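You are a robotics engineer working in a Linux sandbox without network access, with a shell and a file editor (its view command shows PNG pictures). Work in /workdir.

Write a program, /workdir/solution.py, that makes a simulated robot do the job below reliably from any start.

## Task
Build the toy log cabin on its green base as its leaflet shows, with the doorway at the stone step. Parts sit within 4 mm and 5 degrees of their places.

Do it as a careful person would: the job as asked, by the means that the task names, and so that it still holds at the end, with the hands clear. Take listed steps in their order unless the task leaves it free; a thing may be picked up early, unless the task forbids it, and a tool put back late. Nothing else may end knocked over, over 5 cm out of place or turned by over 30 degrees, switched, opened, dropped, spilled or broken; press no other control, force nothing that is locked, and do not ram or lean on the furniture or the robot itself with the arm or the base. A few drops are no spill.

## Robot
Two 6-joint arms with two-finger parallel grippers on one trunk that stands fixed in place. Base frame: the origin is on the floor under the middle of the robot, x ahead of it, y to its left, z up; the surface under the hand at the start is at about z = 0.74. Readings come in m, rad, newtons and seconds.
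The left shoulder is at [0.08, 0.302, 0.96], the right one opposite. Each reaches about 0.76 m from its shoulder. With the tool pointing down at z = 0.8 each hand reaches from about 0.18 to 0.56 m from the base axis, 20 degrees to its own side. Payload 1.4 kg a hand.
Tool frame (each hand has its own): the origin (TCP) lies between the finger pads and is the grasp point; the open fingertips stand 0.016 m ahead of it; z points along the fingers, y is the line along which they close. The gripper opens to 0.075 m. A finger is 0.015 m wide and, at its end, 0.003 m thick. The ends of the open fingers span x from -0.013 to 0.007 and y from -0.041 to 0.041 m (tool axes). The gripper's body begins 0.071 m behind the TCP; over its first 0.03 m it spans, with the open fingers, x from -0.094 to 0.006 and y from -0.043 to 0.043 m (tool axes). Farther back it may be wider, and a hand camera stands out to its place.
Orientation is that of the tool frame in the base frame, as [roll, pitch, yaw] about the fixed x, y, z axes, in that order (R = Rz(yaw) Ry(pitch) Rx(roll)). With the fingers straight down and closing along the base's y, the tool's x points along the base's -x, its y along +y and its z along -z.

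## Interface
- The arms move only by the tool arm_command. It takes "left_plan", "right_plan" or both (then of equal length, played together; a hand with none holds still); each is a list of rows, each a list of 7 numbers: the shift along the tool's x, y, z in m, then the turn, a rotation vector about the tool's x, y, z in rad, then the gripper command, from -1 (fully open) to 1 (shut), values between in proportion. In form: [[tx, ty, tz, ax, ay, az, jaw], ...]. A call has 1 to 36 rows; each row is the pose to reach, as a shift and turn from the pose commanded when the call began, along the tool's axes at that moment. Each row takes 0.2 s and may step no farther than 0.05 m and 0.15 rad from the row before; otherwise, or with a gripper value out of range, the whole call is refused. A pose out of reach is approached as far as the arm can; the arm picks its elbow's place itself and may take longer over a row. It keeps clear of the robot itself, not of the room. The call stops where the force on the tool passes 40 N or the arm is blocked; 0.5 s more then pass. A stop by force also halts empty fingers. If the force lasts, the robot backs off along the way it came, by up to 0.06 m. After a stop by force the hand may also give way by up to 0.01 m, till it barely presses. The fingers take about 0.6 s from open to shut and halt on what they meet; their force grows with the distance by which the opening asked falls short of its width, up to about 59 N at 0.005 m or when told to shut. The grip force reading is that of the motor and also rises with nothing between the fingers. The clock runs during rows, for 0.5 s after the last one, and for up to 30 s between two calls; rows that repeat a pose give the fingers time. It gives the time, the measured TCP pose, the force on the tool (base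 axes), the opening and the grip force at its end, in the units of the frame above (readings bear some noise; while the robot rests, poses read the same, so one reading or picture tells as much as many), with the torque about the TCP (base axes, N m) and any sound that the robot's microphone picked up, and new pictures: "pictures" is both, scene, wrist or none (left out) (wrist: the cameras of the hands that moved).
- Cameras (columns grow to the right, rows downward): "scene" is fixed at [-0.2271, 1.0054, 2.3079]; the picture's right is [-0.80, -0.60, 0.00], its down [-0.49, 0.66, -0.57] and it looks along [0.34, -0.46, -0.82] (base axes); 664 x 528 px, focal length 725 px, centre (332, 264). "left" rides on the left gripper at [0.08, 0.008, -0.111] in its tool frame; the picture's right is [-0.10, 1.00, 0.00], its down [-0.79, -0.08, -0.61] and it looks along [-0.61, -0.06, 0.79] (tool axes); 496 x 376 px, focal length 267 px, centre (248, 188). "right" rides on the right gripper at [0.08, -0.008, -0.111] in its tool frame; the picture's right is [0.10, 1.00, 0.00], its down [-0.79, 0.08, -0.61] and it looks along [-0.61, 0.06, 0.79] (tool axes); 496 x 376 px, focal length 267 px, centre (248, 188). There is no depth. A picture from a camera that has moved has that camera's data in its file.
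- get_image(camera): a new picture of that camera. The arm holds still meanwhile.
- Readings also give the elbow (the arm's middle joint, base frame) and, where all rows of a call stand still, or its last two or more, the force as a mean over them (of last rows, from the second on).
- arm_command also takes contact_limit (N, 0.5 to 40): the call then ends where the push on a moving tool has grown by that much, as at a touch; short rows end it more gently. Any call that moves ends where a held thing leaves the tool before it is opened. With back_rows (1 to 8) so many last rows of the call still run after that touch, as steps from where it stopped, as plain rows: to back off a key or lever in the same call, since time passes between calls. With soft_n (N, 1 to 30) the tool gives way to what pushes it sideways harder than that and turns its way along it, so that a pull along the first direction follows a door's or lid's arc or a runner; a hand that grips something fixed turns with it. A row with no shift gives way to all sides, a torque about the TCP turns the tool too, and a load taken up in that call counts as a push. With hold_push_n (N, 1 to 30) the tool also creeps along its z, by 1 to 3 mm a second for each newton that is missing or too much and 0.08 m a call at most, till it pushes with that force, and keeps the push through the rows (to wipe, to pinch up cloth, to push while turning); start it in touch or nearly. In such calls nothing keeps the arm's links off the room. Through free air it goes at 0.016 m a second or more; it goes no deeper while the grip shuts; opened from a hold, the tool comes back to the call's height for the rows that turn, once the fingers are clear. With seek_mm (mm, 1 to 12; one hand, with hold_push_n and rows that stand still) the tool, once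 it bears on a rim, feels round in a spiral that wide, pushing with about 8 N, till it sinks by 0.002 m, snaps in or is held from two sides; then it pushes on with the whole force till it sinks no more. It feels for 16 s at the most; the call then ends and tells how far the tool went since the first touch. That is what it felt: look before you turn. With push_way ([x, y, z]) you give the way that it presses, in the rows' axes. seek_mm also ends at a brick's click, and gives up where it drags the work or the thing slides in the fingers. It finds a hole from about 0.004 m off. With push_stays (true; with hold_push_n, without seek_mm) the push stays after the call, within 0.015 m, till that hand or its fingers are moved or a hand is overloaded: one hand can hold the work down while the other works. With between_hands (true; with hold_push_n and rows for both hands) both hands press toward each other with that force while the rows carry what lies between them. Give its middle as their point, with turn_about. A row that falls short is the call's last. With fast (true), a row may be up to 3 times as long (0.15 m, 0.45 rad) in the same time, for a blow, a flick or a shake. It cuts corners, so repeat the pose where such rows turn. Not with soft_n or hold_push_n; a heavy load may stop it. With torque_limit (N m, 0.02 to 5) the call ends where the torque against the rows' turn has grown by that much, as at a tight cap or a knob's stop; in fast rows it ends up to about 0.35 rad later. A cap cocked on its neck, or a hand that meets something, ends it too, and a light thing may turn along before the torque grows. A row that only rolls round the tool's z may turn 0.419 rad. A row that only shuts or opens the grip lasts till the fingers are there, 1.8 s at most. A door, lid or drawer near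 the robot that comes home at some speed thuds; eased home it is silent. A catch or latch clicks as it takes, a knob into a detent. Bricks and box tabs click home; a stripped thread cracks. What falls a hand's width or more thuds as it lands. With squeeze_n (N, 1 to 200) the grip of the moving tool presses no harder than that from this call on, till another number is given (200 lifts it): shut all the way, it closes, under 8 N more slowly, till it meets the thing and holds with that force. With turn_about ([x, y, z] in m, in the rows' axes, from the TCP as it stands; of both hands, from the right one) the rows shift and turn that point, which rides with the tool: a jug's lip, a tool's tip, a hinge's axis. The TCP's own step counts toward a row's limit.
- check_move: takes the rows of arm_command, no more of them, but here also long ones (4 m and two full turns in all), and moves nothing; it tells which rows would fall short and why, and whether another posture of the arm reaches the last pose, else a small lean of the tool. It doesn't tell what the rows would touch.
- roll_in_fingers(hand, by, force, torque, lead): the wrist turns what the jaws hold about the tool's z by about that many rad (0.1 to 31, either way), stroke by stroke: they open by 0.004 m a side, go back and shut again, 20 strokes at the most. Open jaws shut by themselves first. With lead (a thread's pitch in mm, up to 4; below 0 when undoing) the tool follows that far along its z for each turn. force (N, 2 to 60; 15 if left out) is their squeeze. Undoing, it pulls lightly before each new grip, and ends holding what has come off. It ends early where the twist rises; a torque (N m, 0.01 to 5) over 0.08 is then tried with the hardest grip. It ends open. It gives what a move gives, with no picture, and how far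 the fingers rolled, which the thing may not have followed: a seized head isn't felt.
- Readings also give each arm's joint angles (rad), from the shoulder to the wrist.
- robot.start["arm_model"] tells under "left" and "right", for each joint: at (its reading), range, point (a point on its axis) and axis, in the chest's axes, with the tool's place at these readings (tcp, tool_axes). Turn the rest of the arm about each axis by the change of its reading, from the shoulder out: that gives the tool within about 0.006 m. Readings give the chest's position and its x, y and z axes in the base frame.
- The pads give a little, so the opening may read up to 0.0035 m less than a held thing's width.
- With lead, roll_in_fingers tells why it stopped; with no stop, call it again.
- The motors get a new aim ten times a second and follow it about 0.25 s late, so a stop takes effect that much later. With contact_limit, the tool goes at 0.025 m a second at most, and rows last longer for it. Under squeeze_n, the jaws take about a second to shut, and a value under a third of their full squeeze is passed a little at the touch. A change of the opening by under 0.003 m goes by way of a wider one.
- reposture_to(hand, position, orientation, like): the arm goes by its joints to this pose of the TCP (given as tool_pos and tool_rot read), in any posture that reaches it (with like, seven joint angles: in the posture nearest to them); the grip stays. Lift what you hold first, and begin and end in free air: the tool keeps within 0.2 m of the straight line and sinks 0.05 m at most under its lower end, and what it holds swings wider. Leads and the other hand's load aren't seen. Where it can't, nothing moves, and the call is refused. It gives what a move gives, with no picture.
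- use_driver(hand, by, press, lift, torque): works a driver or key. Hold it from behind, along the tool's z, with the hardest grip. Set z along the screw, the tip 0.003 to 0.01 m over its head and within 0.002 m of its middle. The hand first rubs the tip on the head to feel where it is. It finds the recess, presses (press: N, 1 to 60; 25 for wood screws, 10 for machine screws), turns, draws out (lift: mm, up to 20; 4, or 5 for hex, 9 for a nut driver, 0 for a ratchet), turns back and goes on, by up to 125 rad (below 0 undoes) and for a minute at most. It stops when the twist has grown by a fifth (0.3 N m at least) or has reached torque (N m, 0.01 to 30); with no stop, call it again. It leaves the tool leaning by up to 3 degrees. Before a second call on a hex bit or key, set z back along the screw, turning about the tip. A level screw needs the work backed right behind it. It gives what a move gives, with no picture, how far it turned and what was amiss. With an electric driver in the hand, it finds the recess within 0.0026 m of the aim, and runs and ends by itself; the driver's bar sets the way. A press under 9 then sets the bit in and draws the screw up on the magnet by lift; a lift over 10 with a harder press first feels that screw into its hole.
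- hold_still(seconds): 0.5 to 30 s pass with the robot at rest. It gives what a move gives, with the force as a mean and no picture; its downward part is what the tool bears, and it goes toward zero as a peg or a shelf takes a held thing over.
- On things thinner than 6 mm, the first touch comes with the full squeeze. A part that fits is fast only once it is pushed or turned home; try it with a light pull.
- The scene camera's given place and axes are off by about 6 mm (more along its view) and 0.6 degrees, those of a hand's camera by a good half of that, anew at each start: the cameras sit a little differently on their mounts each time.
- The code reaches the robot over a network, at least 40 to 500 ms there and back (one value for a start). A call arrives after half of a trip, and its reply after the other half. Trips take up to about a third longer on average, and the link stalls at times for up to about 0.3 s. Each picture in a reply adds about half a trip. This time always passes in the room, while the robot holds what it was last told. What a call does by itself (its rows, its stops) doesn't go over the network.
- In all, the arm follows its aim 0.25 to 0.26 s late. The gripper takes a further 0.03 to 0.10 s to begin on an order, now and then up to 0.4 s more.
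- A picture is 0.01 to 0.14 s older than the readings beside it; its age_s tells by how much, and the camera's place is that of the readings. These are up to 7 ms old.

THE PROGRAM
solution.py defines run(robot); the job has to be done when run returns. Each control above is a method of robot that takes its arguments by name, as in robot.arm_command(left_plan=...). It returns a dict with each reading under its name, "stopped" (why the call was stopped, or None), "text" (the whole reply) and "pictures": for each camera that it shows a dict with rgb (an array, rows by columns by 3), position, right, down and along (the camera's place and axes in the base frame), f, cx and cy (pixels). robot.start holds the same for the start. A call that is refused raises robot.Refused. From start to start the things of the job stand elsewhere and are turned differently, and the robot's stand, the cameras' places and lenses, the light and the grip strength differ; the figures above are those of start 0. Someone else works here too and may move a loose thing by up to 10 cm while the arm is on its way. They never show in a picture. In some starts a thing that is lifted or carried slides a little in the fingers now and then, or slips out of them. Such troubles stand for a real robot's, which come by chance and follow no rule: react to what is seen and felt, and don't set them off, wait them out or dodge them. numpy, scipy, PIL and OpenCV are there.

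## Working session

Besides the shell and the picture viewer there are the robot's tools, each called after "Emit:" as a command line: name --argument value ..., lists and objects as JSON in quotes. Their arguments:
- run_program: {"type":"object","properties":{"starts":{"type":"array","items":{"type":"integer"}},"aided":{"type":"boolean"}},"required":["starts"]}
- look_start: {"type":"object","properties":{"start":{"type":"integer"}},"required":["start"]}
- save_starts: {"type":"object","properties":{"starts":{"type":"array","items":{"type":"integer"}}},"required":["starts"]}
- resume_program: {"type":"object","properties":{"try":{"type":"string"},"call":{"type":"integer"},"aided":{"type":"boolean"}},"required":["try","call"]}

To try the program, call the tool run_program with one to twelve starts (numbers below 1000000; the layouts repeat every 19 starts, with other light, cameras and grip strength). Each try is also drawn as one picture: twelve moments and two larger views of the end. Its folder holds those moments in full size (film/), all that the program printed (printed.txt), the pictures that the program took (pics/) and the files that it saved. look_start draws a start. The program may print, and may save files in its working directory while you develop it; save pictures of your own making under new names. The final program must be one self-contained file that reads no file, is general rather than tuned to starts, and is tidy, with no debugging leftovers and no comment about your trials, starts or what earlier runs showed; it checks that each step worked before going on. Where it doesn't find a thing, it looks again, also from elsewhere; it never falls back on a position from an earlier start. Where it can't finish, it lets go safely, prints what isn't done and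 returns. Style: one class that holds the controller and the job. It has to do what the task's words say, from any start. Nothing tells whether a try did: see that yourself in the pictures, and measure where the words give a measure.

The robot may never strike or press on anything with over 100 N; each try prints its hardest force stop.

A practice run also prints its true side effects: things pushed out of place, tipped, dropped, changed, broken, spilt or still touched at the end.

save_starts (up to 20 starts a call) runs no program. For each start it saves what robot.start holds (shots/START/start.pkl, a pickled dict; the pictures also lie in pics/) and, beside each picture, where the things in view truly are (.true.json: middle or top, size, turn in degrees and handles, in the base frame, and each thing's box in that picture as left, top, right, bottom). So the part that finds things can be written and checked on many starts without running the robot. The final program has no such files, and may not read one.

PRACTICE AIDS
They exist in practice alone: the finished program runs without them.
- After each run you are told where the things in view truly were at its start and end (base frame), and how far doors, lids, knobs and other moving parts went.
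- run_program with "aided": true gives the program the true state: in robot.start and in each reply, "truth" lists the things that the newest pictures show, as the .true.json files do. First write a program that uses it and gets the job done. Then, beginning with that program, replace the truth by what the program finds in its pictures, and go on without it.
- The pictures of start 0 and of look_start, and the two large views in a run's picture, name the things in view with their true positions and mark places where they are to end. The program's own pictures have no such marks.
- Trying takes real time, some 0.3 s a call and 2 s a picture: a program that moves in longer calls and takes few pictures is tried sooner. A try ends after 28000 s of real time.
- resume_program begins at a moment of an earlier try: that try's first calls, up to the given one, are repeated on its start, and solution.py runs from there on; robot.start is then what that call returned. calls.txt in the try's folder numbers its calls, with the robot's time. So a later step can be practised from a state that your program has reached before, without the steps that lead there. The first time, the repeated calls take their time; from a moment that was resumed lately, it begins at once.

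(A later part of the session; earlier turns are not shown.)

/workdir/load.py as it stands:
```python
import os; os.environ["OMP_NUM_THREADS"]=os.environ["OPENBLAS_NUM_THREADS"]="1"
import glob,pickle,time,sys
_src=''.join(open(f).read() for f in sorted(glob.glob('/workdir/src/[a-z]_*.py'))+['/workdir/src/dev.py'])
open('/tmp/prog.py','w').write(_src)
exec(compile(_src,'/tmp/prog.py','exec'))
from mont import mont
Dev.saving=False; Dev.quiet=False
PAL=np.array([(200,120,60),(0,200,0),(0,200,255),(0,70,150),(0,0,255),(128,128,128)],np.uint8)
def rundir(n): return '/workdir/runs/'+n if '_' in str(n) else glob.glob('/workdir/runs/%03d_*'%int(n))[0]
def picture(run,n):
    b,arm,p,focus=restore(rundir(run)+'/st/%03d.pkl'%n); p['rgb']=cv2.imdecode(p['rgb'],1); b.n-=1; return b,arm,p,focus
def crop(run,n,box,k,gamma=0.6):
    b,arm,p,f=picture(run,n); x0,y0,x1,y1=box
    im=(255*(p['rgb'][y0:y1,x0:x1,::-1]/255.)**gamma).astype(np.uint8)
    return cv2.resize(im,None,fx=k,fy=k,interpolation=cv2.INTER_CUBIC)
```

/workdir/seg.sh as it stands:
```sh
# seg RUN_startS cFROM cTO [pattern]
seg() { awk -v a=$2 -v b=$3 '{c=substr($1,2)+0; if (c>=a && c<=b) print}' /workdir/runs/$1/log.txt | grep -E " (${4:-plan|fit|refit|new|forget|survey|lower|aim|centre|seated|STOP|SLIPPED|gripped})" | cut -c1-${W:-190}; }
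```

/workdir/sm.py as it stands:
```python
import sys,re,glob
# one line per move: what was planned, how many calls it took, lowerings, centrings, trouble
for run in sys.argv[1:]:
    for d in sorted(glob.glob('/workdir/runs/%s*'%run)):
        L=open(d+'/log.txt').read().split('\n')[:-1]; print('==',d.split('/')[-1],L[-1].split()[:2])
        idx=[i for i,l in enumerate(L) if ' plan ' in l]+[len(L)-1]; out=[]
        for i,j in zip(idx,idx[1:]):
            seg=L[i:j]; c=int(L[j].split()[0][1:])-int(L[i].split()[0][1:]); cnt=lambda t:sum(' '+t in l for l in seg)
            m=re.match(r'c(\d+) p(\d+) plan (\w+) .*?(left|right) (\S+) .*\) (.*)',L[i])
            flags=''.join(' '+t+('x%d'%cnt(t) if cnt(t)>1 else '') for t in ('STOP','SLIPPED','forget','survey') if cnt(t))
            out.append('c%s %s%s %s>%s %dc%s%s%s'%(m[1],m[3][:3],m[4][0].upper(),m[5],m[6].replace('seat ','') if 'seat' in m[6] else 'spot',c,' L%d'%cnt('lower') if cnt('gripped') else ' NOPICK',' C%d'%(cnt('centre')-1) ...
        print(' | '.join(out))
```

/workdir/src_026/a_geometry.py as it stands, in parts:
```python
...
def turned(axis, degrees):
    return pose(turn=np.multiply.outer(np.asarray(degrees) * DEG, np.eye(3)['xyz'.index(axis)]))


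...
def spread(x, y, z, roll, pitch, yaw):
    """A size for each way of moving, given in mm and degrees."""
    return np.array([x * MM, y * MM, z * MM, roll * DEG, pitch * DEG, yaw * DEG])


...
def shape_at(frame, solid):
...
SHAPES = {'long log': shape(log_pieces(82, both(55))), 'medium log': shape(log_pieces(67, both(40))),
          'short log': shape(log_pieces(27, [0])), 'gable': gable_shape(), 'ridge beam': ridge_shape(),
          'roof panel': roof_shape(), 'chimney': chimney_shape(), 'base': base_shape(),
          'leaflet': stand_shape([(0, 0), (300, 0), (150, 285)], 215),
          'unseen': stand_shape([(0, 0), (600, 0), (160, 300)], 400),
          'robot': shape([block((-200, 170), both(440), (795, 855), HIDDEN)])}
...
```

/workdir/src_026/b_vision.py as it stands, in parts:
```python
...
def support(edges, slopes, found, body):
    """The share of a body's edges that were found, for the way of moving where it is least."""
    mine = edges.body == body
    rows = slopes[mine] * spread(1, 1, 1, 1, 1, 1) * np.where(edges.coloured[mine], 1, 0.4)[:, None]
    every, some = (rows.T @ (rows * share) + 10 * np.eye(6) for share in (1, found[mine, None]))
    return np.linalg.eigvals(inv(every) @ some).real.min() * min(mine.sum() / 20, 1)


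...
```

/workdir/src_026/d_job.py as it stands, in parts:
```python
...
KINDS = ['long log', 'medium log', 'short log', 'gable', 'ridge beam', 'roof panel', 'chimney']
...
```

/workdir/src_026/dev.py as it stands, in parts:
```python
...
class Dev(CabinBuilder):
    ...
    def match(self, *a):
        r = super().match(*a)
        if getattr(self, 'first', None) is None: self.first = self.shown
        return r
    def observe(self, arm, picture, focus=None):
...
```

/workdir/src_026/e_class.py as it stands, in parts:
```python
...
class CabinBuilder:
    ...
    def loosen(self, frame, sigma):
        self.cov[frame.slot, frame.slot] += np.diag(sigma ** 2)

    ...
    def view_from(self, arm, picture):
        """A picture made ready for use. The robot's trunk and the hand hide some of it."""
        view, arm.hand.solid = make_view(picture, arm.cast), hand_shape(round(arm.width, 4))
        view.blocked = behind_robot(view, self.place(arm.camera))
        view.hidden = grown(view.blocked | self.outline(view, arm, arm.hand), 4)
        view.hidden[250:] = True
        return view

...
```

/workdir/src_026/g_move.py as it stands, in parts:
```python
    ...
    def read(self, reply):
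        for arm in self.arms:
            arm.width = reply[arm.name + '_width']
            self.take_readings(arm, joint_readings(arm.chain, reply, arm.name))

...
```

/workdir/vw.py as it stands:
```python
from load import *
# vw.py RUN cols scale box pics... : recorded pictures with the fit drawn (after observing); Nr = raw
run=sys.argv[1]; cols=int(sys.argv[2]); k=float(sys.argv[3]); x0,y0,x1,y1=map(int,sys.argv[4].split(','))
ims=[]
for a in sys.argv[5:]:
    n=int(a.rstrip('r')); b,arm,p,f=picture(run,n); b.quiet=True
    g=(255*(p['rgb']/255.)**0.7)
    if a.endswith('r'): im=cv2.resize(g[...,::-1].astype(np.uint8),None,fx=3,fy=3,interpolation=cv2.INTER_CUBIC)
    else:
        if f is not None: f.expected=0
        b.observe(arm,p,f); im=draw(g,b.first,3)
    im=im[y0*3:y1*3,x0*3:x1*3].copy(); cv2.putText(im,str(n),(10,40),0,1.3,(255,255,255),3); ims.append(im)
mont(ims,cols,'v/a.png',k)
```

```bash
cd /workdir; python3 sm.py 026_start82 026_start75 026_start73 026_start83; grep -c astray runs/026*/log.txt; grep SLIPPED runs/026*/log.txt
```

```text
== 026_start82 ['c1246', 'p493']
c30 shoL 5.4>0 17c L1 C1 | c47 shoL 0.5>1 19c L1 | c66 lonR 0.2>2 31c L1 | c97 medR 0.0>3 21c L1 | c118 medR 0.3>4 15c L1 | c133 shoL 5.8>5 17c L1 | c150 shoL 0.9>6 21c L1 C1 forget survey | c171 lonL 0.3>7 14c L1 | c185 medR 0.3>8 3c NOPICK forget survey | c188 medR 0.0>8 20c L1 C1 | c208 medR 0.3>9 24c L1 C1 | c232 lonL 1.3>10 21c L1 C1 | c253 lonL 0.3>11 10c L0 STOP SLIPPED forget survey | c263 lonL 0.3>11 53c L5 | c316 lonR 0.0>11 45c L5 | c361 lonR 2.0>11 50c L5 | c411 lonL 2.3>11 44c L5 | c455 lonR 4.0>11 58c L5 forget survey | c513 lonL 4.3>11 69c L5 forget survey | c582 lonR 6.0>11 56c L5 | c638 lonL 6.3>11 59c L5 | c697 lonR 8.0>11 63c L3 forgetx3 surveyx2 | c760 lonR 0.8>10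 42c L1 forgetx2 surveyx3 | c802 lonL 1.4>10 87c L4 | c889 lonL 3.5>10 28c L2 C1 | c917 lonR 8.0>11 68c L5 | c985 lonL 8.3>11 56c L5 | c1041 lonR 10.0>11 56c L5 | c1097 lonL 10.3>11 50c L5 | c1147 lonR 12.0>11 47c L2 | c1194 lonR 12.0>11 52c L3 C2
== 026_start75 ['c1056', 'p387']
c17 shoL 0.4>0 42c L3 C2 | c59 lonR 0.2>1 19c L1 | c78 shoL 0.2>2 16c L1 | c94 medR 0.0>3 14c L1 C1 | c108 medR 0.0>4 14c L1 | c122 medR 2.0>4 17c L1 C1 | c139 shoL 0.3>5 21c L1 C1 | c160 lonL 0.3>6 17c L1 C2 | c177 shoL 3.9>7 21c L1 C1 | c198 medR 0.0>8 23c L1 C2 | c221 medR 0.0>9 15c L1 | c236 lonL 0.0>10 13c L1 | c249 lonL 0.4>11 15c L1 | c264 gabR 0.0>12 16c L1 C1 | c280 gabR 0.0>13 22c L1 C1 | c302 ridR 6.5>spot 14c L1 | c316 ridR 0.0>14 206c L12 | c522 gabR 0.0>12 21c L1 C2 | c543 gabL 0.0>13 24c L1 C2 | c567 ridL 0.3>14 164c L9 | c731 ridR 2.0>14 27c L2 | c758 ridR 2.0>14 40c L4 C2 | c798 ridR 2.0>14 42c L3 C2 | c840 ridR 2.0>14 24c L2 C2 | c864 rooR 0.8>15 92c L5 C2 | c956 rooR 2.5>16 25c L1 | c981 chiL 0.8>17 3c NOPICK forget survey | c984 chiL 0.8>17 72c L3
== 026_start73 ['c630', 'p236']
c32 shoL 5.0>0 14c L1 forget survey | c46 lonL 0.4>1 19c L1 | c65 shoL 0.4>2 22c L1 | c87 medR 1.8>3 14c L1 | c101 medR 0.0>4 15c L1 | c116 shoL 5.2>5 14c L1 forget survey | c130 lonL 0.3>6 18c L1 C2 | c148 shoL 0.3>7 16c L1 | c164 medR 2.0>8 26c L2 | c190 medR 0.0>9 20c L1 forget survey | c210 lonL 0.3>10 14c L1 | c224 lonL 1.0>11 19c L1 C1 | c243 gabR 7.8>12 82c L3 C2 | c325 gabR 7.5>12 102c L4 forget | c427 gabR 9.5>12 23c L1 C2 | c450 gabR 0.3>13 28c L1 C1 | c478 ridL 1.0>14 52c L3 C1 | c530 rooR 4.7>spot 14c L1 | c544 rooL 0.0>15 23c L1 C1 | c567 rooR 7.0>spot 14c L1 | c581 rooR 0.0>16 16c L1 | c597 chiL 1.2>17 33c L2 C1
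== 026_start83 ['c598', 'p238']
c13 shoL 0.2>0 27c L2 C1 | c40 rooL 6.1>spot 13c L1 | c53 shoL 0.4>1 15c L1 | c68 lonL 0.2>2 16c L1 | c84 medR 0.0>3 2c NOPICK | c86 medR 0.0>3 19c L1 | c105 medR 0.0>4 17c L1 C1 | c122 shoL 0.3>5 16c L1 C1 | c138 shoL 2.5>6 20c L1 | c158 lonL 0.0>7 20c L1 | c178 medR 1.0>8 14c L1 | c192 medR 0.0>9 19c L1 C2 | c211 lonL 0.0>10 18c L1 | c229 lonL 0.0>11 16c L1 | c245 gabR 0.3>12 17c L1 | c262 gabR 0.4>13 19c L1 C1 | c281 ridL 5.2>14 46c L4 | c327 ridL 0.0>14 37c L2 | c364 rooL 2.3>15 95c L4 C2 | c459 rooR 0.3>16 16c L1 C1 | c475 chiL 1.8>17 32c L2 C2 | c507 chiR 3.4>spot 15c L1 | c522 rooL 2.3>15 24c L1 C2 | c546 chiR 0.0>17 52c L2 C2
runs/026_start72/log.txt:0
runs/026_start73/log.txt:2
runs/026_start74/log.txt:0
runs/026_start75/log.txt:2
runs/026_start76/log.txt:0
runs/026_start77/log.txt:0
runs/026_start78/log.txt:0
runs/026_start79/log.txt:0
runs/026_start80/log.txt:0
runs/026_start81/log.txt:0
runs/026_start82/log.txt:2
runs/026_start83/log.txt:0
runs/026_start82/log.txt:c260 p114 SLIPPED
```

```bash
cd /workdir && . ./seg.sh; seg 026_start82 30 420 "plan|lower|aim|seated|centre|STOP" | cut -c1-130
```

```text
c30 p24 plan short log left 5.4 [0.359, 0.293] (-20, 0, 0, 30, 8, 0) seat 0
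c43 p29 lower [0.776, -0.845] [-0.  -1.3  2.3 -1.3 -1.6  1. ] 0.98
c43 p29 centre [ 0.   1.3 -0.   0.   0.  -1. ]
c45 p30 centre [ 0.1 -0.1 -0.   0.   0.   0.4]
c47 p31 seated short log [-0.3  0.5 -1.1  0.   0.1 -0.3] [-1.1] 0.99
c47 p31 plan short log left 0.5 [0.398, 0.395] (0, 0, 90, 20, 0, 0) seat 1
c64 p37 lower [-0.375, 0.368] [ 0.3  0.7  2.2  1.5 -0.4 -0.5] 0.96
c64 p37 centre [-0.3 -0.8 -0.  -0.   0.   0.5]
c66 p38 seated short log [ 0.3  0.6  0.4  0.1  0.3 -0.1] [0.4] 0.89
c66 p38 plan long log right 0.2 [0.324, 0.067] (-12, 0, 0, 0, 0, 0) seat 2
c94 p45 lower [-0.638, -1.099] [-1.  -0.1  1.2  6.5  0.4  0.2] 0.9
c94 p45 centre [ 1.   0.1 -0.  -0.  -0.  -0.1]
c96 p46 seated long log [-1.2 -0.1  0.1 -0.   0.2  0.1] [0.27, -0.021] 1.0
c96 p46 seated short log [ 0.2  0.6  0.   0.3 -0.2 -0.8] [0.] 0.95
c96 p46 seated short log [ 0.2  0.4 -0.1 -0.6 -0.5  0.5] [-0.1] 0.97
c97 p47 seated long log [-1.5  0.3  0.2 -0.6  0.   0.2] [0.248, 0.238] 0.93
c97 p47 seated short log [ 0.2  1.  -0.2  0.3 -0.4 -0.7] [-0.2] 0.92
c97 p47 seated short log [ 0.2  0.7 -0.3 -0.4 -0.4  0.5] [-0.3] 0.99
c97 p47 plan medium log right 0.0 [0.42, -0.201] (-3, 0, 0, 10, 0, 0) seat 3
c116 p54 lower [-0.105, 0.062] [ 0.6  0.1  1.4  1.7 -1.1 -0.1] 0.93
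c116 p54 centre [-0.9 -0.4 -0.  -0.   0.  -0.3]
c118 p55 seated medium log [ 1.   0.6 -0.1 -0.1  0.   0.4] [-0.004, -0.005] 0.96
c118 p55 plan medium log right 0.3 [0.402, -0.383] (-3, 0, 0, 20, 0, 0) seat 4
c130 p60 lower [0.783, -0.103] [ 0.2 -0.4  1.5 -1.8 -0.   0.2] 0.94
c130 p60 centre [-0.1  0.6 -0.   0.  -0.  -0.5]
c132 p61 seated medium log [ 0.7  0.5 -0.1 -0.2 -0.2  0.5] [-0.125, 0.093] 0.94
c132 p61 seated medium log [-0.3 -0.7  0.2  0.1  0.4  0.6] [0.501, -0.082] 0.92
c133 p62 seated medium log [0.8 0.9 0.3 0.6 0.2 0.4] [0.547, 0.257] 0.98
c133 p62 seated medium log [-0.1 -1.   0.1  0.4  0.2  0.3] [0.278, 0.016] 0.99
c133 p62 plan short log left 5.8 [0.463, 0.389] (-20, 0, 0, 30, 8, 0) seat 5
c148 p68 lower [-0.384, 0.09] [-0.2  0.  -0.3 -0.6 -1.2 -0.4] 0.91
c148 p68 centre [ 0.2 -0.   0.   0.   0.   0.4]
c150 p69 seated short log [ 0.   0.3 -1.2 -0.2 -0.4 -0.4] [-1.1] 0.9
c150 p69 plan short log left 0.9 [0.624, 0.394] (0, 0, 90, 20, 0, 0) seat 6
c166 p75 lower [0.879, -0.972] [ 2.3  1.2  1.8  0.5 -1.1  0.5] 0.95
c166 p75 centre [-3.1 -1.1 -0.  -0.   0.  -0.5]
c168 p76 centre [-0.4  0.2 -0.  -0.   0.  -0. ]
c170 p77 seated short log [ 0.9 -0.   0.1  1.   0.3  0.1] [0.1] 0.79
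c171 p78 plan long log left 0.3 [0.409, 0.2] (-12, 0, 0, 20, 0, 0) seat 7
c182 p83 lower [-0.004, -0.44] [ 1.   0.4 -0.2  2.2  0.  -0.2] 0.71
c182 p83 centre [-1.  -0.4  0.  -0.  -0.   0.2]
c184 p84 seated long log [ 1.2  0.6 -0.5  0.1  0.2 -0.1] [-0.182, -0.654] 0.88
c184 p84 seated short log [ 1.5  0.2 -0.4  0.1 -0.3 -1. ] [-0.3] 0.92
c184 p84 seated short log [ 1.3 -0.5 -0.6  0.9 -0.2  0.2] [-0.6] 0.87
c185 p85 seated long log [ 0.9  0.7  0.3 -0.3 -0.  -0.1] [0.321, 0.36] 0.97
c185 p85 seated short log [ 1.3  0.4 -0.5  0.  -0.4 -1.2] [-0.4] 0.95
c185 p85 seated short log [ 1.1 -0.4 -0.2  0.  -0.2  0.2] [-0.2] 0.98
c185 p85 plan medium log right 0.3 [0.38, -0.3] (-3, 0, 0, 10, 0, 0) seat 8
c188 p87 plan medium log right 0.0 [0.413, -0.263] (-3, 0, 0, 10, 0, 0) seat 8
c204 p92 lower [0.27, 0.334] [-1.5  0.1  1.4 -0.7  0.9 -0.4] 0.87
c204 p92 centre [ 1.6 -0.4 -0.   0.  -0.  -0. ]
c206 p93 centre [-0.6 -0.  -0.   0.  -0.   0. ]
c208 p94 seated medium log [ 0.1  0.2 -0.1  0.   0.2  0. ] [0.076, -0.202] 0.98
c208 p94 plan medium log right 0.3 [0.373, -0.383] (-3, 0, 0, 20, 0, 0) seat 9
c227 p101 lower [-0.845, -0.34] [-1.2 -0.6 -0.1 -1.7  0.9 -0.2] 0.89
c227 p101 centre [ 1.5  0.4  0.   0.  -0.  -0.1]
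c229 p102 centre [-0.4  0.4 -0.   0.  -0.  -0. ]
c231 p103 seated medium log [0.3 0.2 0.  0.  0.2 0.3] [0.195, -0.07] 0.73
c231 p103 seated medium log [-0.2 -0.2 -0.  -0.   0.3  0.1] [0.253, -0.182] 0.96
c232 p104 seated medium log [ 0.3  0.   0.7 -0.5  0.1  0.2] [0.821, 0.631] 0.99
c232 p104 seated medium log [-0.2 -0.3  0.2  0.5  0.4 -0.2] [0.556, 0.056] 0.97
c232 p104 plan long log left 1.3 [0.477, 0.195] (-12, 0, 0, 30, 0, 0) seat 10
c249 p110 lower [-0.141, 0.312] [ 1.2  1.6 -0.5 -0.1 -0.2 -0.1] 0.83
c249 p110 centre [-1.5 -1.8  0.   0.   0.  -0.1]
c251 p111 centre [ 0.2  0.6  0.   0.  -0.   0. ]
c253 p112 seated long log [-0.6 -0.4 -1.  -0.1  0.4 -0.1] [-0.566, -1.268] 0.87
c253 p112 plan long log left 0.3 [0.562, 0.231] (-12, 0, 0, 20, 0, 0) seat 11
c259 p114 STOP stopped in row 10 (left hand): the held thing left the tool; the commanded pose is now the measured one []
c263 p116 plan long log left 0.3 [0.566, 0.222] (-12, 0, 0, 20, 0, 0) seat 11
c277 p121 lower [-0.605, -0.231] [ 1.3  0.3  5.7 -1.1 -0.  -0.3] 0.59
c277 p121 aim 0 [-0.605, -0.231] [1.0, 0.0]
c284 p124 lower [-0.177, -0.185] [ 0.5 -0.4  5.5 -1.4 -0.1  0.4] 0.61
c284 p124 aim 0 [0.823, -0.185] [-1.25, 0.5]
c292 p127 lower [0.278, 0.492] [ 0.6  0.4  5.6 -2.5  0.  -0.3] 0.6
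c292 p127 aim 0 [-0.972, 0.992] [1.75, 0.0]
c305 p130 lower [-0.478, 0.225] [ 0.6  0.7  5.9 -2.9 -0.2  0.1] 0.6
c305 p130 aim 0 [1.272, 0.225] [-1.75, -0.25]
c313 p134 lower [0.947, -0.0] [ 1.9  0.4  2.3 -0.4 -0.2  0.2] 0.72
c316 p136 seated medium log [-0.5 -0.  -0.4 -1.5  0.2  0. ] [-0.154, -0.427] 0.87
c316 p136 seated medium log [-0.2  0.4 -0.4 -0.3  0.2  0. ] [-0.168, -0.41] 0.94
c316 p136 plan long log right 0.0 [0.35, -0.082] (-12, 0, 0, 10, 0, 0) seat 11
c330 p141 lower [-0.057, 0.35] [-0.5  1.1  4.1 -0.7 -0.   0. ] 0.71
c330 p141 aim 0 [-0.057, 0.35] [0.5, -0.25]
c335 p143 lower [-0.269, -0.249] [-0.7  0.3  4.  -1.6 -0.2  0. ] 0.68
c335 p143 aim 0 [0.231, -0.499] [-1.5, 0.0]
c343 p146 lower [0.607, 0.114] [ 1.   0.3  4.  -1.9 -0.1  0. ] 0.68
c343 p146 aim 0 [-0.893, 0.114] [1.75, 0.25]
c351 p149 lower [-0.861, -0.667] [-1.9 -0.1  4.  -2.7 -0.4  0.1] 0.68
c351 p149 aim 0 [0.889, -0.417] [1.75, 0.75]
c358 p153 lower [1.764, -2.261] [ 2.8 -2.9  0.1 -0.6 -0.6  0.5] 0.64
c361 p155 seated medium log [-0.2 -0.1 -0.3 -1.9  0.1 -0.1] [-0.01, -0.146] 0.92
c361 p155 seated medium log [-0.   0.2  0.  -0.1  0.5 -0.2] [0.608, -0.081] 0.94
c361 p155 plan long log right 2.0 [0.348, -0.042] (-12, 0, 0, 10, 0, 0) seat 11
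c376 p160 lower [-0.061, -0.05] [ 0.2  0.5  4.4 -0.7 -0.1 -0.1] 0.75
c376 p160 aim 0 [-0.061, -0.05] [0.75, 0.0]
c383 p163 lower [0.244, -0.683] [-0.2 -0.3  4.3 -1.4 -0.  -0.1] 0.7
c383 p163 aim 0 [0.994, -0.683] [-1.25, 0.25]
c391 p166 lower [0.305, 0.027] [ 0.9  0.5  4.3 -1.6 -0.1 -0.1] 0.68
c391 p166 aim 0 [-0.945, 0.277] [1.5, 0.75]
c402 p170 lower [-0.235, -0.227] [-1.  -0.   4.2 -1.9 -0.1 -0.2] 0.68
c402 p170 aim 0 [1.265, 0.523] [-1.75, -0.5]
c408 p174 lower [3.693, -1.702] [ 3.8 -2.1  0.9 -1.2 -0.3 -0.1] 0.7
c411 p176 seated medium log [ 0.1 -0.  -0.3 -1.6  0.1 -0.2] [0.019, -0.14] 0.91
c411 p176 seated medium log [ 0.4  0.2 -0.2 -0.1  0.5 -0.1] [0.388, -0.247] 0.96
c411 p176 plan long log left 2.3 [0.349, -0.003] (-12, 0, 0, 20, 0, 0) seat 11
```

```bash
cd /workdir && . ./seg.sh; seg 026_start82 253 330 "gripped|new|forget|fit" | cut -c1-150 | head -40; grep -h gripped runs/026*/log.txt | grep "of 21" | awk '{print $4}' | sort -n | uniq -c | tr '\n' ' '; grep gripped runs/026_start82/log.txt | awk '{print $4}' | tr '\n' ' '; python3 vw.py 026_start82 2 0.62 0,0,496,260 113r 116r 117r 121r
```

```text
c253 p112 fit han:0.63 bas:0.33 lon:0.94/0.12 lon:0.98 med:0.93/0.04 med:0.98 rid:0.97 roo:1.0 roo:0.99 sho:0.15 lon:0.87 sho:0.0 sho:0.0 sho:0.0 med:
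c254 p113 fit han:0.63 lon:0.92 chi:0.8
c257 p113 gripped 19.7 of 21.0
c258 p114 fit han:0.55 lon:0.9 chi:0.93
c261 p114 forget long log
c262 p115 fit han:0.83 chi:0.89
c263 p116 fit han:0.73 bas:0.71 lon:0.78 lon:0.92 med:0.3 med:0.99 rid:0.99 roo:1.0 roo:1.0 sho:0.1 lon:0.95 sho:0.55 sho:0.1 sho:0.39 med:0.94 gab:0.
c263 p116 new long log 0.97 0.85 0
c264 p117 fit han:0.61 chi:0.85 lon:0.76
c269 p117 gripped 19.6 of 21.0
c270 p118 fit han:0.64 chi:0.89 lon:0.7
c271 p119 fit han:0.36 bas:0.65 lon:0.0 lon:0.28 med:0.88/0.04 med:0.98 rid:0.98 roo:0.99 roo:1.0 sho:0.99/0.09 lon:0.83 sho:0.0 sho:0.7 sho:0.75 med:
c273 p120 fit han:0.29 bas:0.47 lon:0.15 lon:0.25 med:0.91/0.09 med:0.95/0.04 rid:0.98 roo:1.0 roo:0.99 sho:0.97/0.1 lon:0.83 sho:0.0 sho:0.97 sho:0.8
c277 p121 fit han:0.29 bas:0.45 lon:0.13 lon:0.19 med:0.9/0.06 med:0.94 rid:0.98 roo:1.0 roo:0.99 sho:0.94/0.12 lon:0.89 sho:0.0 sho:0.97 sho:0.87 med
c278 p122 fit han:0.3 bas:0.52 lon:0.18 lon:0.22 med:0.87/0.06 med:0.96 rid:0.98 roo:1.0 roo:1.0 sho:0.97/0.06 lon:0.86 sho:0.0 sho:0.95 sho:0.9 med:0
c280 p123 fit han:0.25 bas:0.51 lon:0.05 lon:0.35 med:0.88/0.04 med:0.98 rid:1.0 roo:1.0 roo:1.0 sho:0.98/0.05 lon:0.8 sho:0.0 sho:0.94 sho:0.86 med:1
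c284 p124 fit han:0.31 bas:0.53 lon:0.25 lon:0.19 med:0.91/0.05 med:0.98 rid:0.98 roo:1.0 roo:1.0 sho:0.96/0.09 lon:0.97 sho:0.0 sho:0.96 sho:0.82 med
c285 p125 fit han:0.27 bas:0.51 lon:0.1 lon:0.29 med:0.82/0.05 med:0.93 rid:1.0 roo:0.84 roo:0.95 sho:0.96/0.06 lon:0.87 sho:0.0 sho:0.92 sho:0.82 med
c288 p126 fit han:0.31 bas:0.67 lon:0.11 lon:0.25 med:0.92/0.07 med:0.96 rid:0.98 roo:1.0 roo:1.0 sho:0.97/0.07 lon:0.91 sho:0.0 sho:0.9 sho:0.95 med:
c292 p127 fit han:0.34 bas:0.53 lon:0.18 lon:0.54 med:0.85/0.05 med:0.99 rid:0.98 roo:1.0 roo:1.0 sho:0.97/0.13 lon:0.85 sho:0.0 sho:0.97 sho:0.75 med
c293 p128 fit han:0.45 bas:0.6 lon:0.0 lon:0.45 med:0.84/0.06 med:0.88 rid:0.98 roo:0.94 roo:0.95 sho:0.98/0.06 lon:0.88 sho:0.0 sho:0.85 sho:0.95 med
c301 p129 fit han:0.33 bas:0.52 lon:0.05 lon:0.28 med:0.84/0.07 med:0.96 rid:0.98 roo:1.0 roo:0.99 sho:0.96/0.08 lon:0.9 sho:0.0 sho:0.89 sho:0.9 med:
c305 p130 fit han:0.25 bas:0.5 lon:0.1 lon:0.22 med:0.91/0.04 med:0.95 rid:0.98 roo:1.0 roo:1.0 sho:1.0/0.11 lon:0.87 sho:0.0 sho:0.89 sho:0.88 med:1.
c306 p131 fit han:0.33 bas:0.54 lon:0.1 lon:0.22 med:0.87/0.07 med:0.99 rid:0.98 roo:1.0 roo:1.0 sho:0.99/0.12 lon:0.91 sho:0.0 sho:0.95 sho:0.91 med:
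c307 p132 fit han:0.45 bas:0.06 lon:0.94/0.09 lon:0.95 med:0.93 med:0.97 roo:0.93 roo:0.0 med:0.96 med:0.85 lon:0.74
c309 p133 fit han:0.45 bas:0.05 lon:0.88/0.17 lon:0.93 med:0.88 med:0.93 roo:0.92 roo:0.0 med:0.81 lon:0.72
c313 p134 fit han:0.48 bas:0.05 lon:0.91/0.19 lon:0.65 med:0.42 roo:0.54 med:0.83 lon:0.72
c315 p135 fit han:0.73 bas:0.07 lon:0.94/0.07 lon:0.96 med:0.9 med:0.96 roo:0.97 roo:0.38 med:0.99 med:0.73 lon:0.66
c316 p136 fit han:0.76 bas:0.9 lon:0.98 lon:0.99 med:0.95 med:0.87 rid:1.0 roo:0.96 roo:0.93 sho:0.9 lon:0.96 sho:0.94/0.2 sho:0.89 sho:0.55/0.06 med:
c318 p137 fit han:0.56 bas:0.39 lon:0.82/0.18 lon:0.88 med:0.8/0.16 med:0.84 sho:0.93/0.25 med:0.55/0.11 lon:0.64
c321 p137 gripped 19.7 of 21.0
c322 p138 fit han:0.53 bas:0.52 lon:0.82/0.12 lon:0.85 med:0.88/0.06 med:0.94 sho:0.96/0.36 sho:0.38/0.16 med:0.94/0.23 lon:0.68
c323 p139 fit han:0.43 bas:0.77 lon:0.0 lon:0.0 med:1.0 med:1.0 sho:0.3 lon:0.73 sho:1.0/0.07 sho:0.8 sho:0.95 med:0.28/0.24 chi:0.88/0.28 med:0.99/0.
c326 p140 fit han:0.55 bas:0.81 lon:0.0 lon:0.0 med:0.9 med:0.96 sho:0.33/0.05 lon:0.78 sho:0.92/0.09 sho:0.75 sho:0.98 med:0.95/0.24 med:1.0/0.04 lon
c330 p141 fit han:0.45 bas:0.83 lon:0.0 lon:0.0 med:0.95 med:0.99 sho:0.6/0.08 lon:0.86 sho:1.0/0.06 sho:0.85 sho:0.97 med:0.97/0.22 med:1.0 lon:0.71
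      1 19.0       3 19.2       6 19.3      10 19.4      21 19.5      27 19.6      32 19.7      18 19.8       7 19.9       1 20.0       1 20.2 19.7 53.4 19.7 19.7 19.5 19.5 53.7 19.5 19.8 19.8 19.4 19.7 19.6 19.7 19.7 19.6 19.6 19.8 19.7 19.5 19.6 19.8 19.5 19.6 19.5 19.6 19.0 19.5 19.7 19.5 
```

View /workdir/v/a.png

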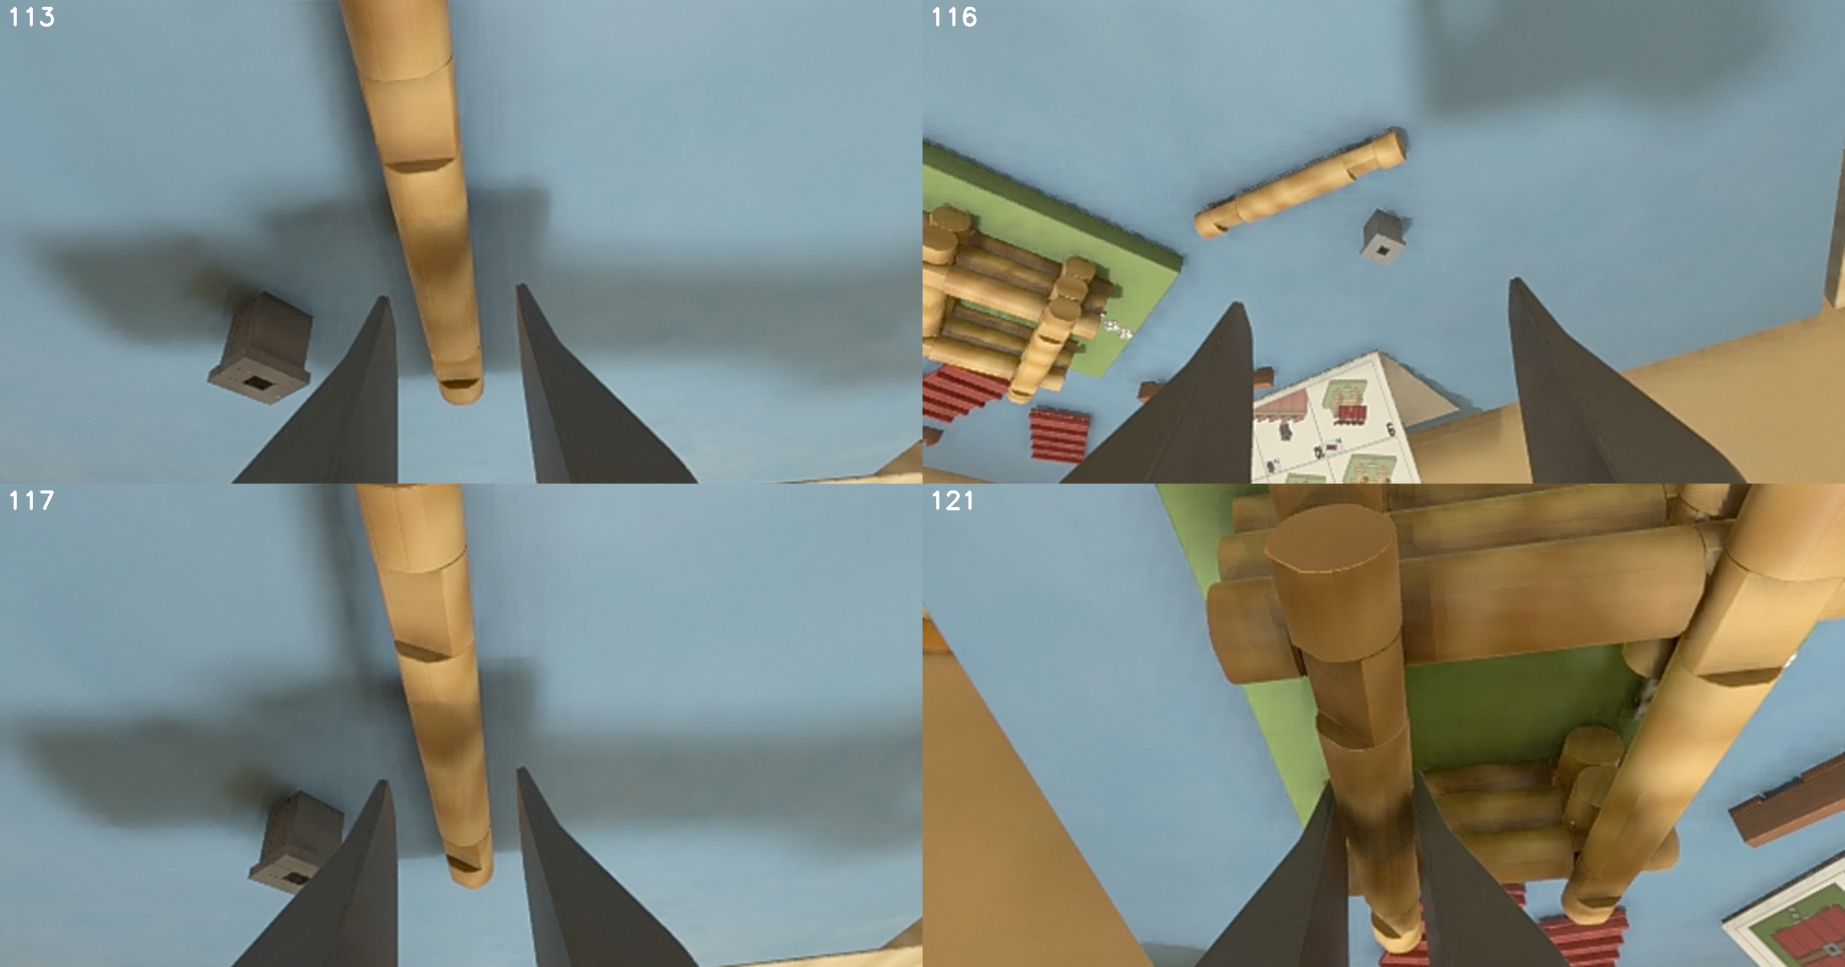

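```bash
cd /workdir && cat > rl.py <<'EOF'
from load import *
import re
R=list(range(-75,91,15))
SH={k:[shape_at(turned('x',r),SHAPES[k]) for r in R] for k in KINDS[:3]}
def test(run,n):
    b,arm,p,f=picture(run,n); b.quiet=True
    if f is None or not f.kind.endswith('log') or f.parent is b.base: return
    b.observe(arm,p,f); v=b.view_from(arm,p); mean=b.mean; out=[]; b.loosen(f,spread(1,1,0.5,0,0,0.5))
    for s in SH[f.kind]:
        f.solid=s; b.mean=mean; fit=b.match(v,arm,[arm.hand,f],np.arange(2),(3,2),mean); out.append((fit.support[1],fit.found[1],b.shown.found[(b.shown.edges.body==1)].mean()))
    out=np.array(out)
    print(run[-2:],n,f.kind[:3],'held' if arm.held else '    ',[R[i] for i in out.argmax(0)],(out[:,0]*100).astype(int),(out[:,2]*100).astype(int))
for run in sys.argv[2:]:
    L=open(rundir(run)+'/log.txt').read().split('\n')
    ps=[int(re.match(r'c\d+ p(\d+)',l)[1]) for l in L if ' gripped ' in l and ('of 21' in l or 'of 54' in l)]
    for n in ps[int(sys.argv[1]):]: test(run,n); test(run,n+1)
EOF
python3 rl.py 8 026_start82; python3 vw.py 026_start82 2 0.5 0,0,496,260 488r 491r 492r 493r
```

```text
82 88 med      [45, -15, 0] [59 56 77 88 87 89 91 86 91 70 62 34] [58 62 73 81 86 94 85 82 82 68 60 55]
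82 89 med held [0, 0, 0] [23 33 31 37 34 38 36 35 35 28 27 22] [42 52 60 72 73 85 75 69 66 53 48 39]
82 95 med      [0, -30, 0] [40 44 70 79 91 94 88 87 82 60 48 25] [54 54 69 82 84 95 83 83 78 64 59 45]
82 96 med held [0, 0, 0] [35 49 64 68 65 68 65 62 62 56 48 27] [48 53 66 71 76 91 78 75 67 58 53 47]
82 105 lon      [-15, 0, 0] [29 59 48 67 77 75 76 71 74 69 57 27] [60 66 63 79 84 97 86 81 77 73 70 61]
82 106 lon held [30, 0, 0] [21 54 51 49 56 50 52 62 54 57 50 28] [49 56 64 66 77 84 78 72 65 56 53 44]
82 113 lon      [0, 0, 0] [32 62 78 67 83 93 83 82 48 41 13 10] [65 69 82 82 89 98 86 84 65 66 60 53]
82 114 lon held [0, 0, 0] [57 65 65 68 79 89 85 76 55 51 29 22] [63 65 69 75 82 90 83 76 62 57 52 57]
82 117 lon      [30, 15, 30] [31 65 81 74 76 71 81 91 71 43 17 13] [64 76 84 84 86 87 85 90 79 66 62 48]
82 118 lon held [45, 45, 45] [60 65 67 69 68 66 69 76 91 60 34 20] [69 67 71 72 76 73 69 75 92 68 53 53]
82 137 lon      [45, 45, 45] [44 66 73 74 72 75 76 76 92 54 48 24] [63 74 75 75 81 85 77 77 88 74 66 47]
82 138 lon held [45, 45, 45] [58 69 72 73 72 68 62 65 88 68 39 18] [60 69 71 71 70 70 61 64 85 73 57 51]
82 156 lon      [45, 45, 45] [46 79 72 72 70 56 73 71 92 53 58 22] [65 77 75 77 86 70 76 76 89 78 69 48]
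82 157 lon held [45, 45, 45] [59 72 72 72 69 55 60 68 87 69 41 16] [64 71 72 70 70 65 63 66 82 75 60 54]
82 177 lon      [45, 45, 45] [50 70 78 72 75 74 73 51 91 63 35 32] [70 76 77 75 80 78 74 64 87 77 66 55]
82 178 lon held [45, 45, 45] [58 70 71 69 70 71 69 72 89 70 31 33] [64 72 67 67 70 73 64 70 84 75 57 55]
82 196 lon      [45, 15, 0] [45 64 73 74 67 81 76 76 92 65 51 22] [66 73 75 75 77 91 79 80 87 81 67 48]
82 197 lon held [60, 60, 60] [64 71 66 63 63 62 63 46 68 86 38 27] [68 70 64 64 65 70 61 58 70 94 59 62]
82 221 lon      [45, 45, 45] [55 72 76 81 77 74 73 70 90 68 45 31] [71 78 77 83 81 80 73 72 88 77 68 57]
82 222 lon held [60, 60, 60] [61 70 71 69 70 71 69 69 75 85 32 29] [66 73 65 67 70 73 66 67 75 88 58 59]
82 245 lon      [45, 15, 45] [50 65 77 68 78 80 79 79 92 70 56 34] [68 76 78 70 78 87 80 77 87 83 68 57]
82 246 lon held [45, 45, 45] [61 72 72 65 60 64 68 61 89 51 35 25] [69 72 71 72 71 76 71 67 87 68 55 61]
82 268 lon      [45, 0, 45] [46 73 73 76 73 74 54 74 91 59 32 27] [70 80 75 82 82 82 66 72 87 71 65 52]
82 269 lon held [45, 60, 60] [62 69 73 69 71 73 70 73 89 82 39 26] [65 67 70 65 68 73 65 71 84 88 62 55]
82 290 lon      [45, 15, 0] [56 72 72 61 64 82 78 69 94 77 47 28] [64 74 76 73 74 91 82 78 91 86 69 46]
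82 291 lon held [60, 60, 60] [72 72 60 70 62 62 40 60 63 89 62 31] [73 78 62 72 65 64 65 61 64 88 68 61]
82 315 lon held [0, 0, 0] [31 46 68 68 69 75 70 72 46 25 17 12] [45 57 66 67 75 84 73 68 52 44 28 34]
82 330 lon      [0, 0, 0] [23 54 55 69 76 87 79 74 63 58 49 27] [48 70 69 80 84 93 87 82 76 70 66 46]
82 331 lon held [0, 0, 0] [23 40 36 38 46 61 50 43 42 44 40 36] [51 60 62 69 79 87 78 74 68 65 58 55]
82 356 lon      [0, 0, 0] [65 76 83 89 94 99 95 89 79 63 63 32] [71 75 79 86 92 99 89 85 77 67 70 50]
82 357 lon held [0, -30, 0] [55 61 67 80 89 92 83 76 67 68 38 28] [58 62 68 77 85 94 77 76 68 65 56 54]
82 369 lon held [75, 75, 75] [33 42 40 43 39 40 45 43 42 49 53 17] [51 50 65 61 56 61 63 54 54 57 73 42]
82 393 lon      [75, 75, 75] [59 63 66 63 43 65 63 62 56 67 92 38] [72 66 76 68 57 74 72 74 67 72 90 56]
82 394 lon held [75, 75, 75] [29 53 69 70 71 71 71 57 57 59 91 71] [57 63 75 66 66 68 67 65 59 60 86 78]
82 415 lon      [75, 75, 75] [69 61 55 61 61 75 58 67 67 62 92 55] [76 70 70 69 69 80 69 73 70 71 91 78]
82 416 lon held [-75, 75, 75] [71 58 63 47 43 65 64 65 60 65 69 47] [67 57 62 61 58 66 65 67 56 62 77 73]
82 437 lon      [75, 75, 75] [64 66 66 59 59 65 63 61 66 65 90 39] [75 68 74 64 65 72 70 66 67 71 89 60]
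82 438 lon held [75, 75, 75] [32 61 70 71 69 70 68 66 62 72 92 40] [58 62 72 66 67 71 67 64 64 71 92 63]
82 458 lon      [75, 75, 75] [84 43 57 56 55 61 52 58 56 59 93 54] [79 59 70 66 65 77 58 70 66 70 93 63]
82 459 lon held [-30, -30, -30] [43 43 47 60 49 57 42 52 51 37 44 25] [44 45 48 62 49 56 52 44 46 42 55 29]
82 474 lon held [15, 75, 75] [34 51 48 47 26 35 57 53 40 37 49 27] [46 52 56 49 43 55 59 50 46 47 59 52]
```

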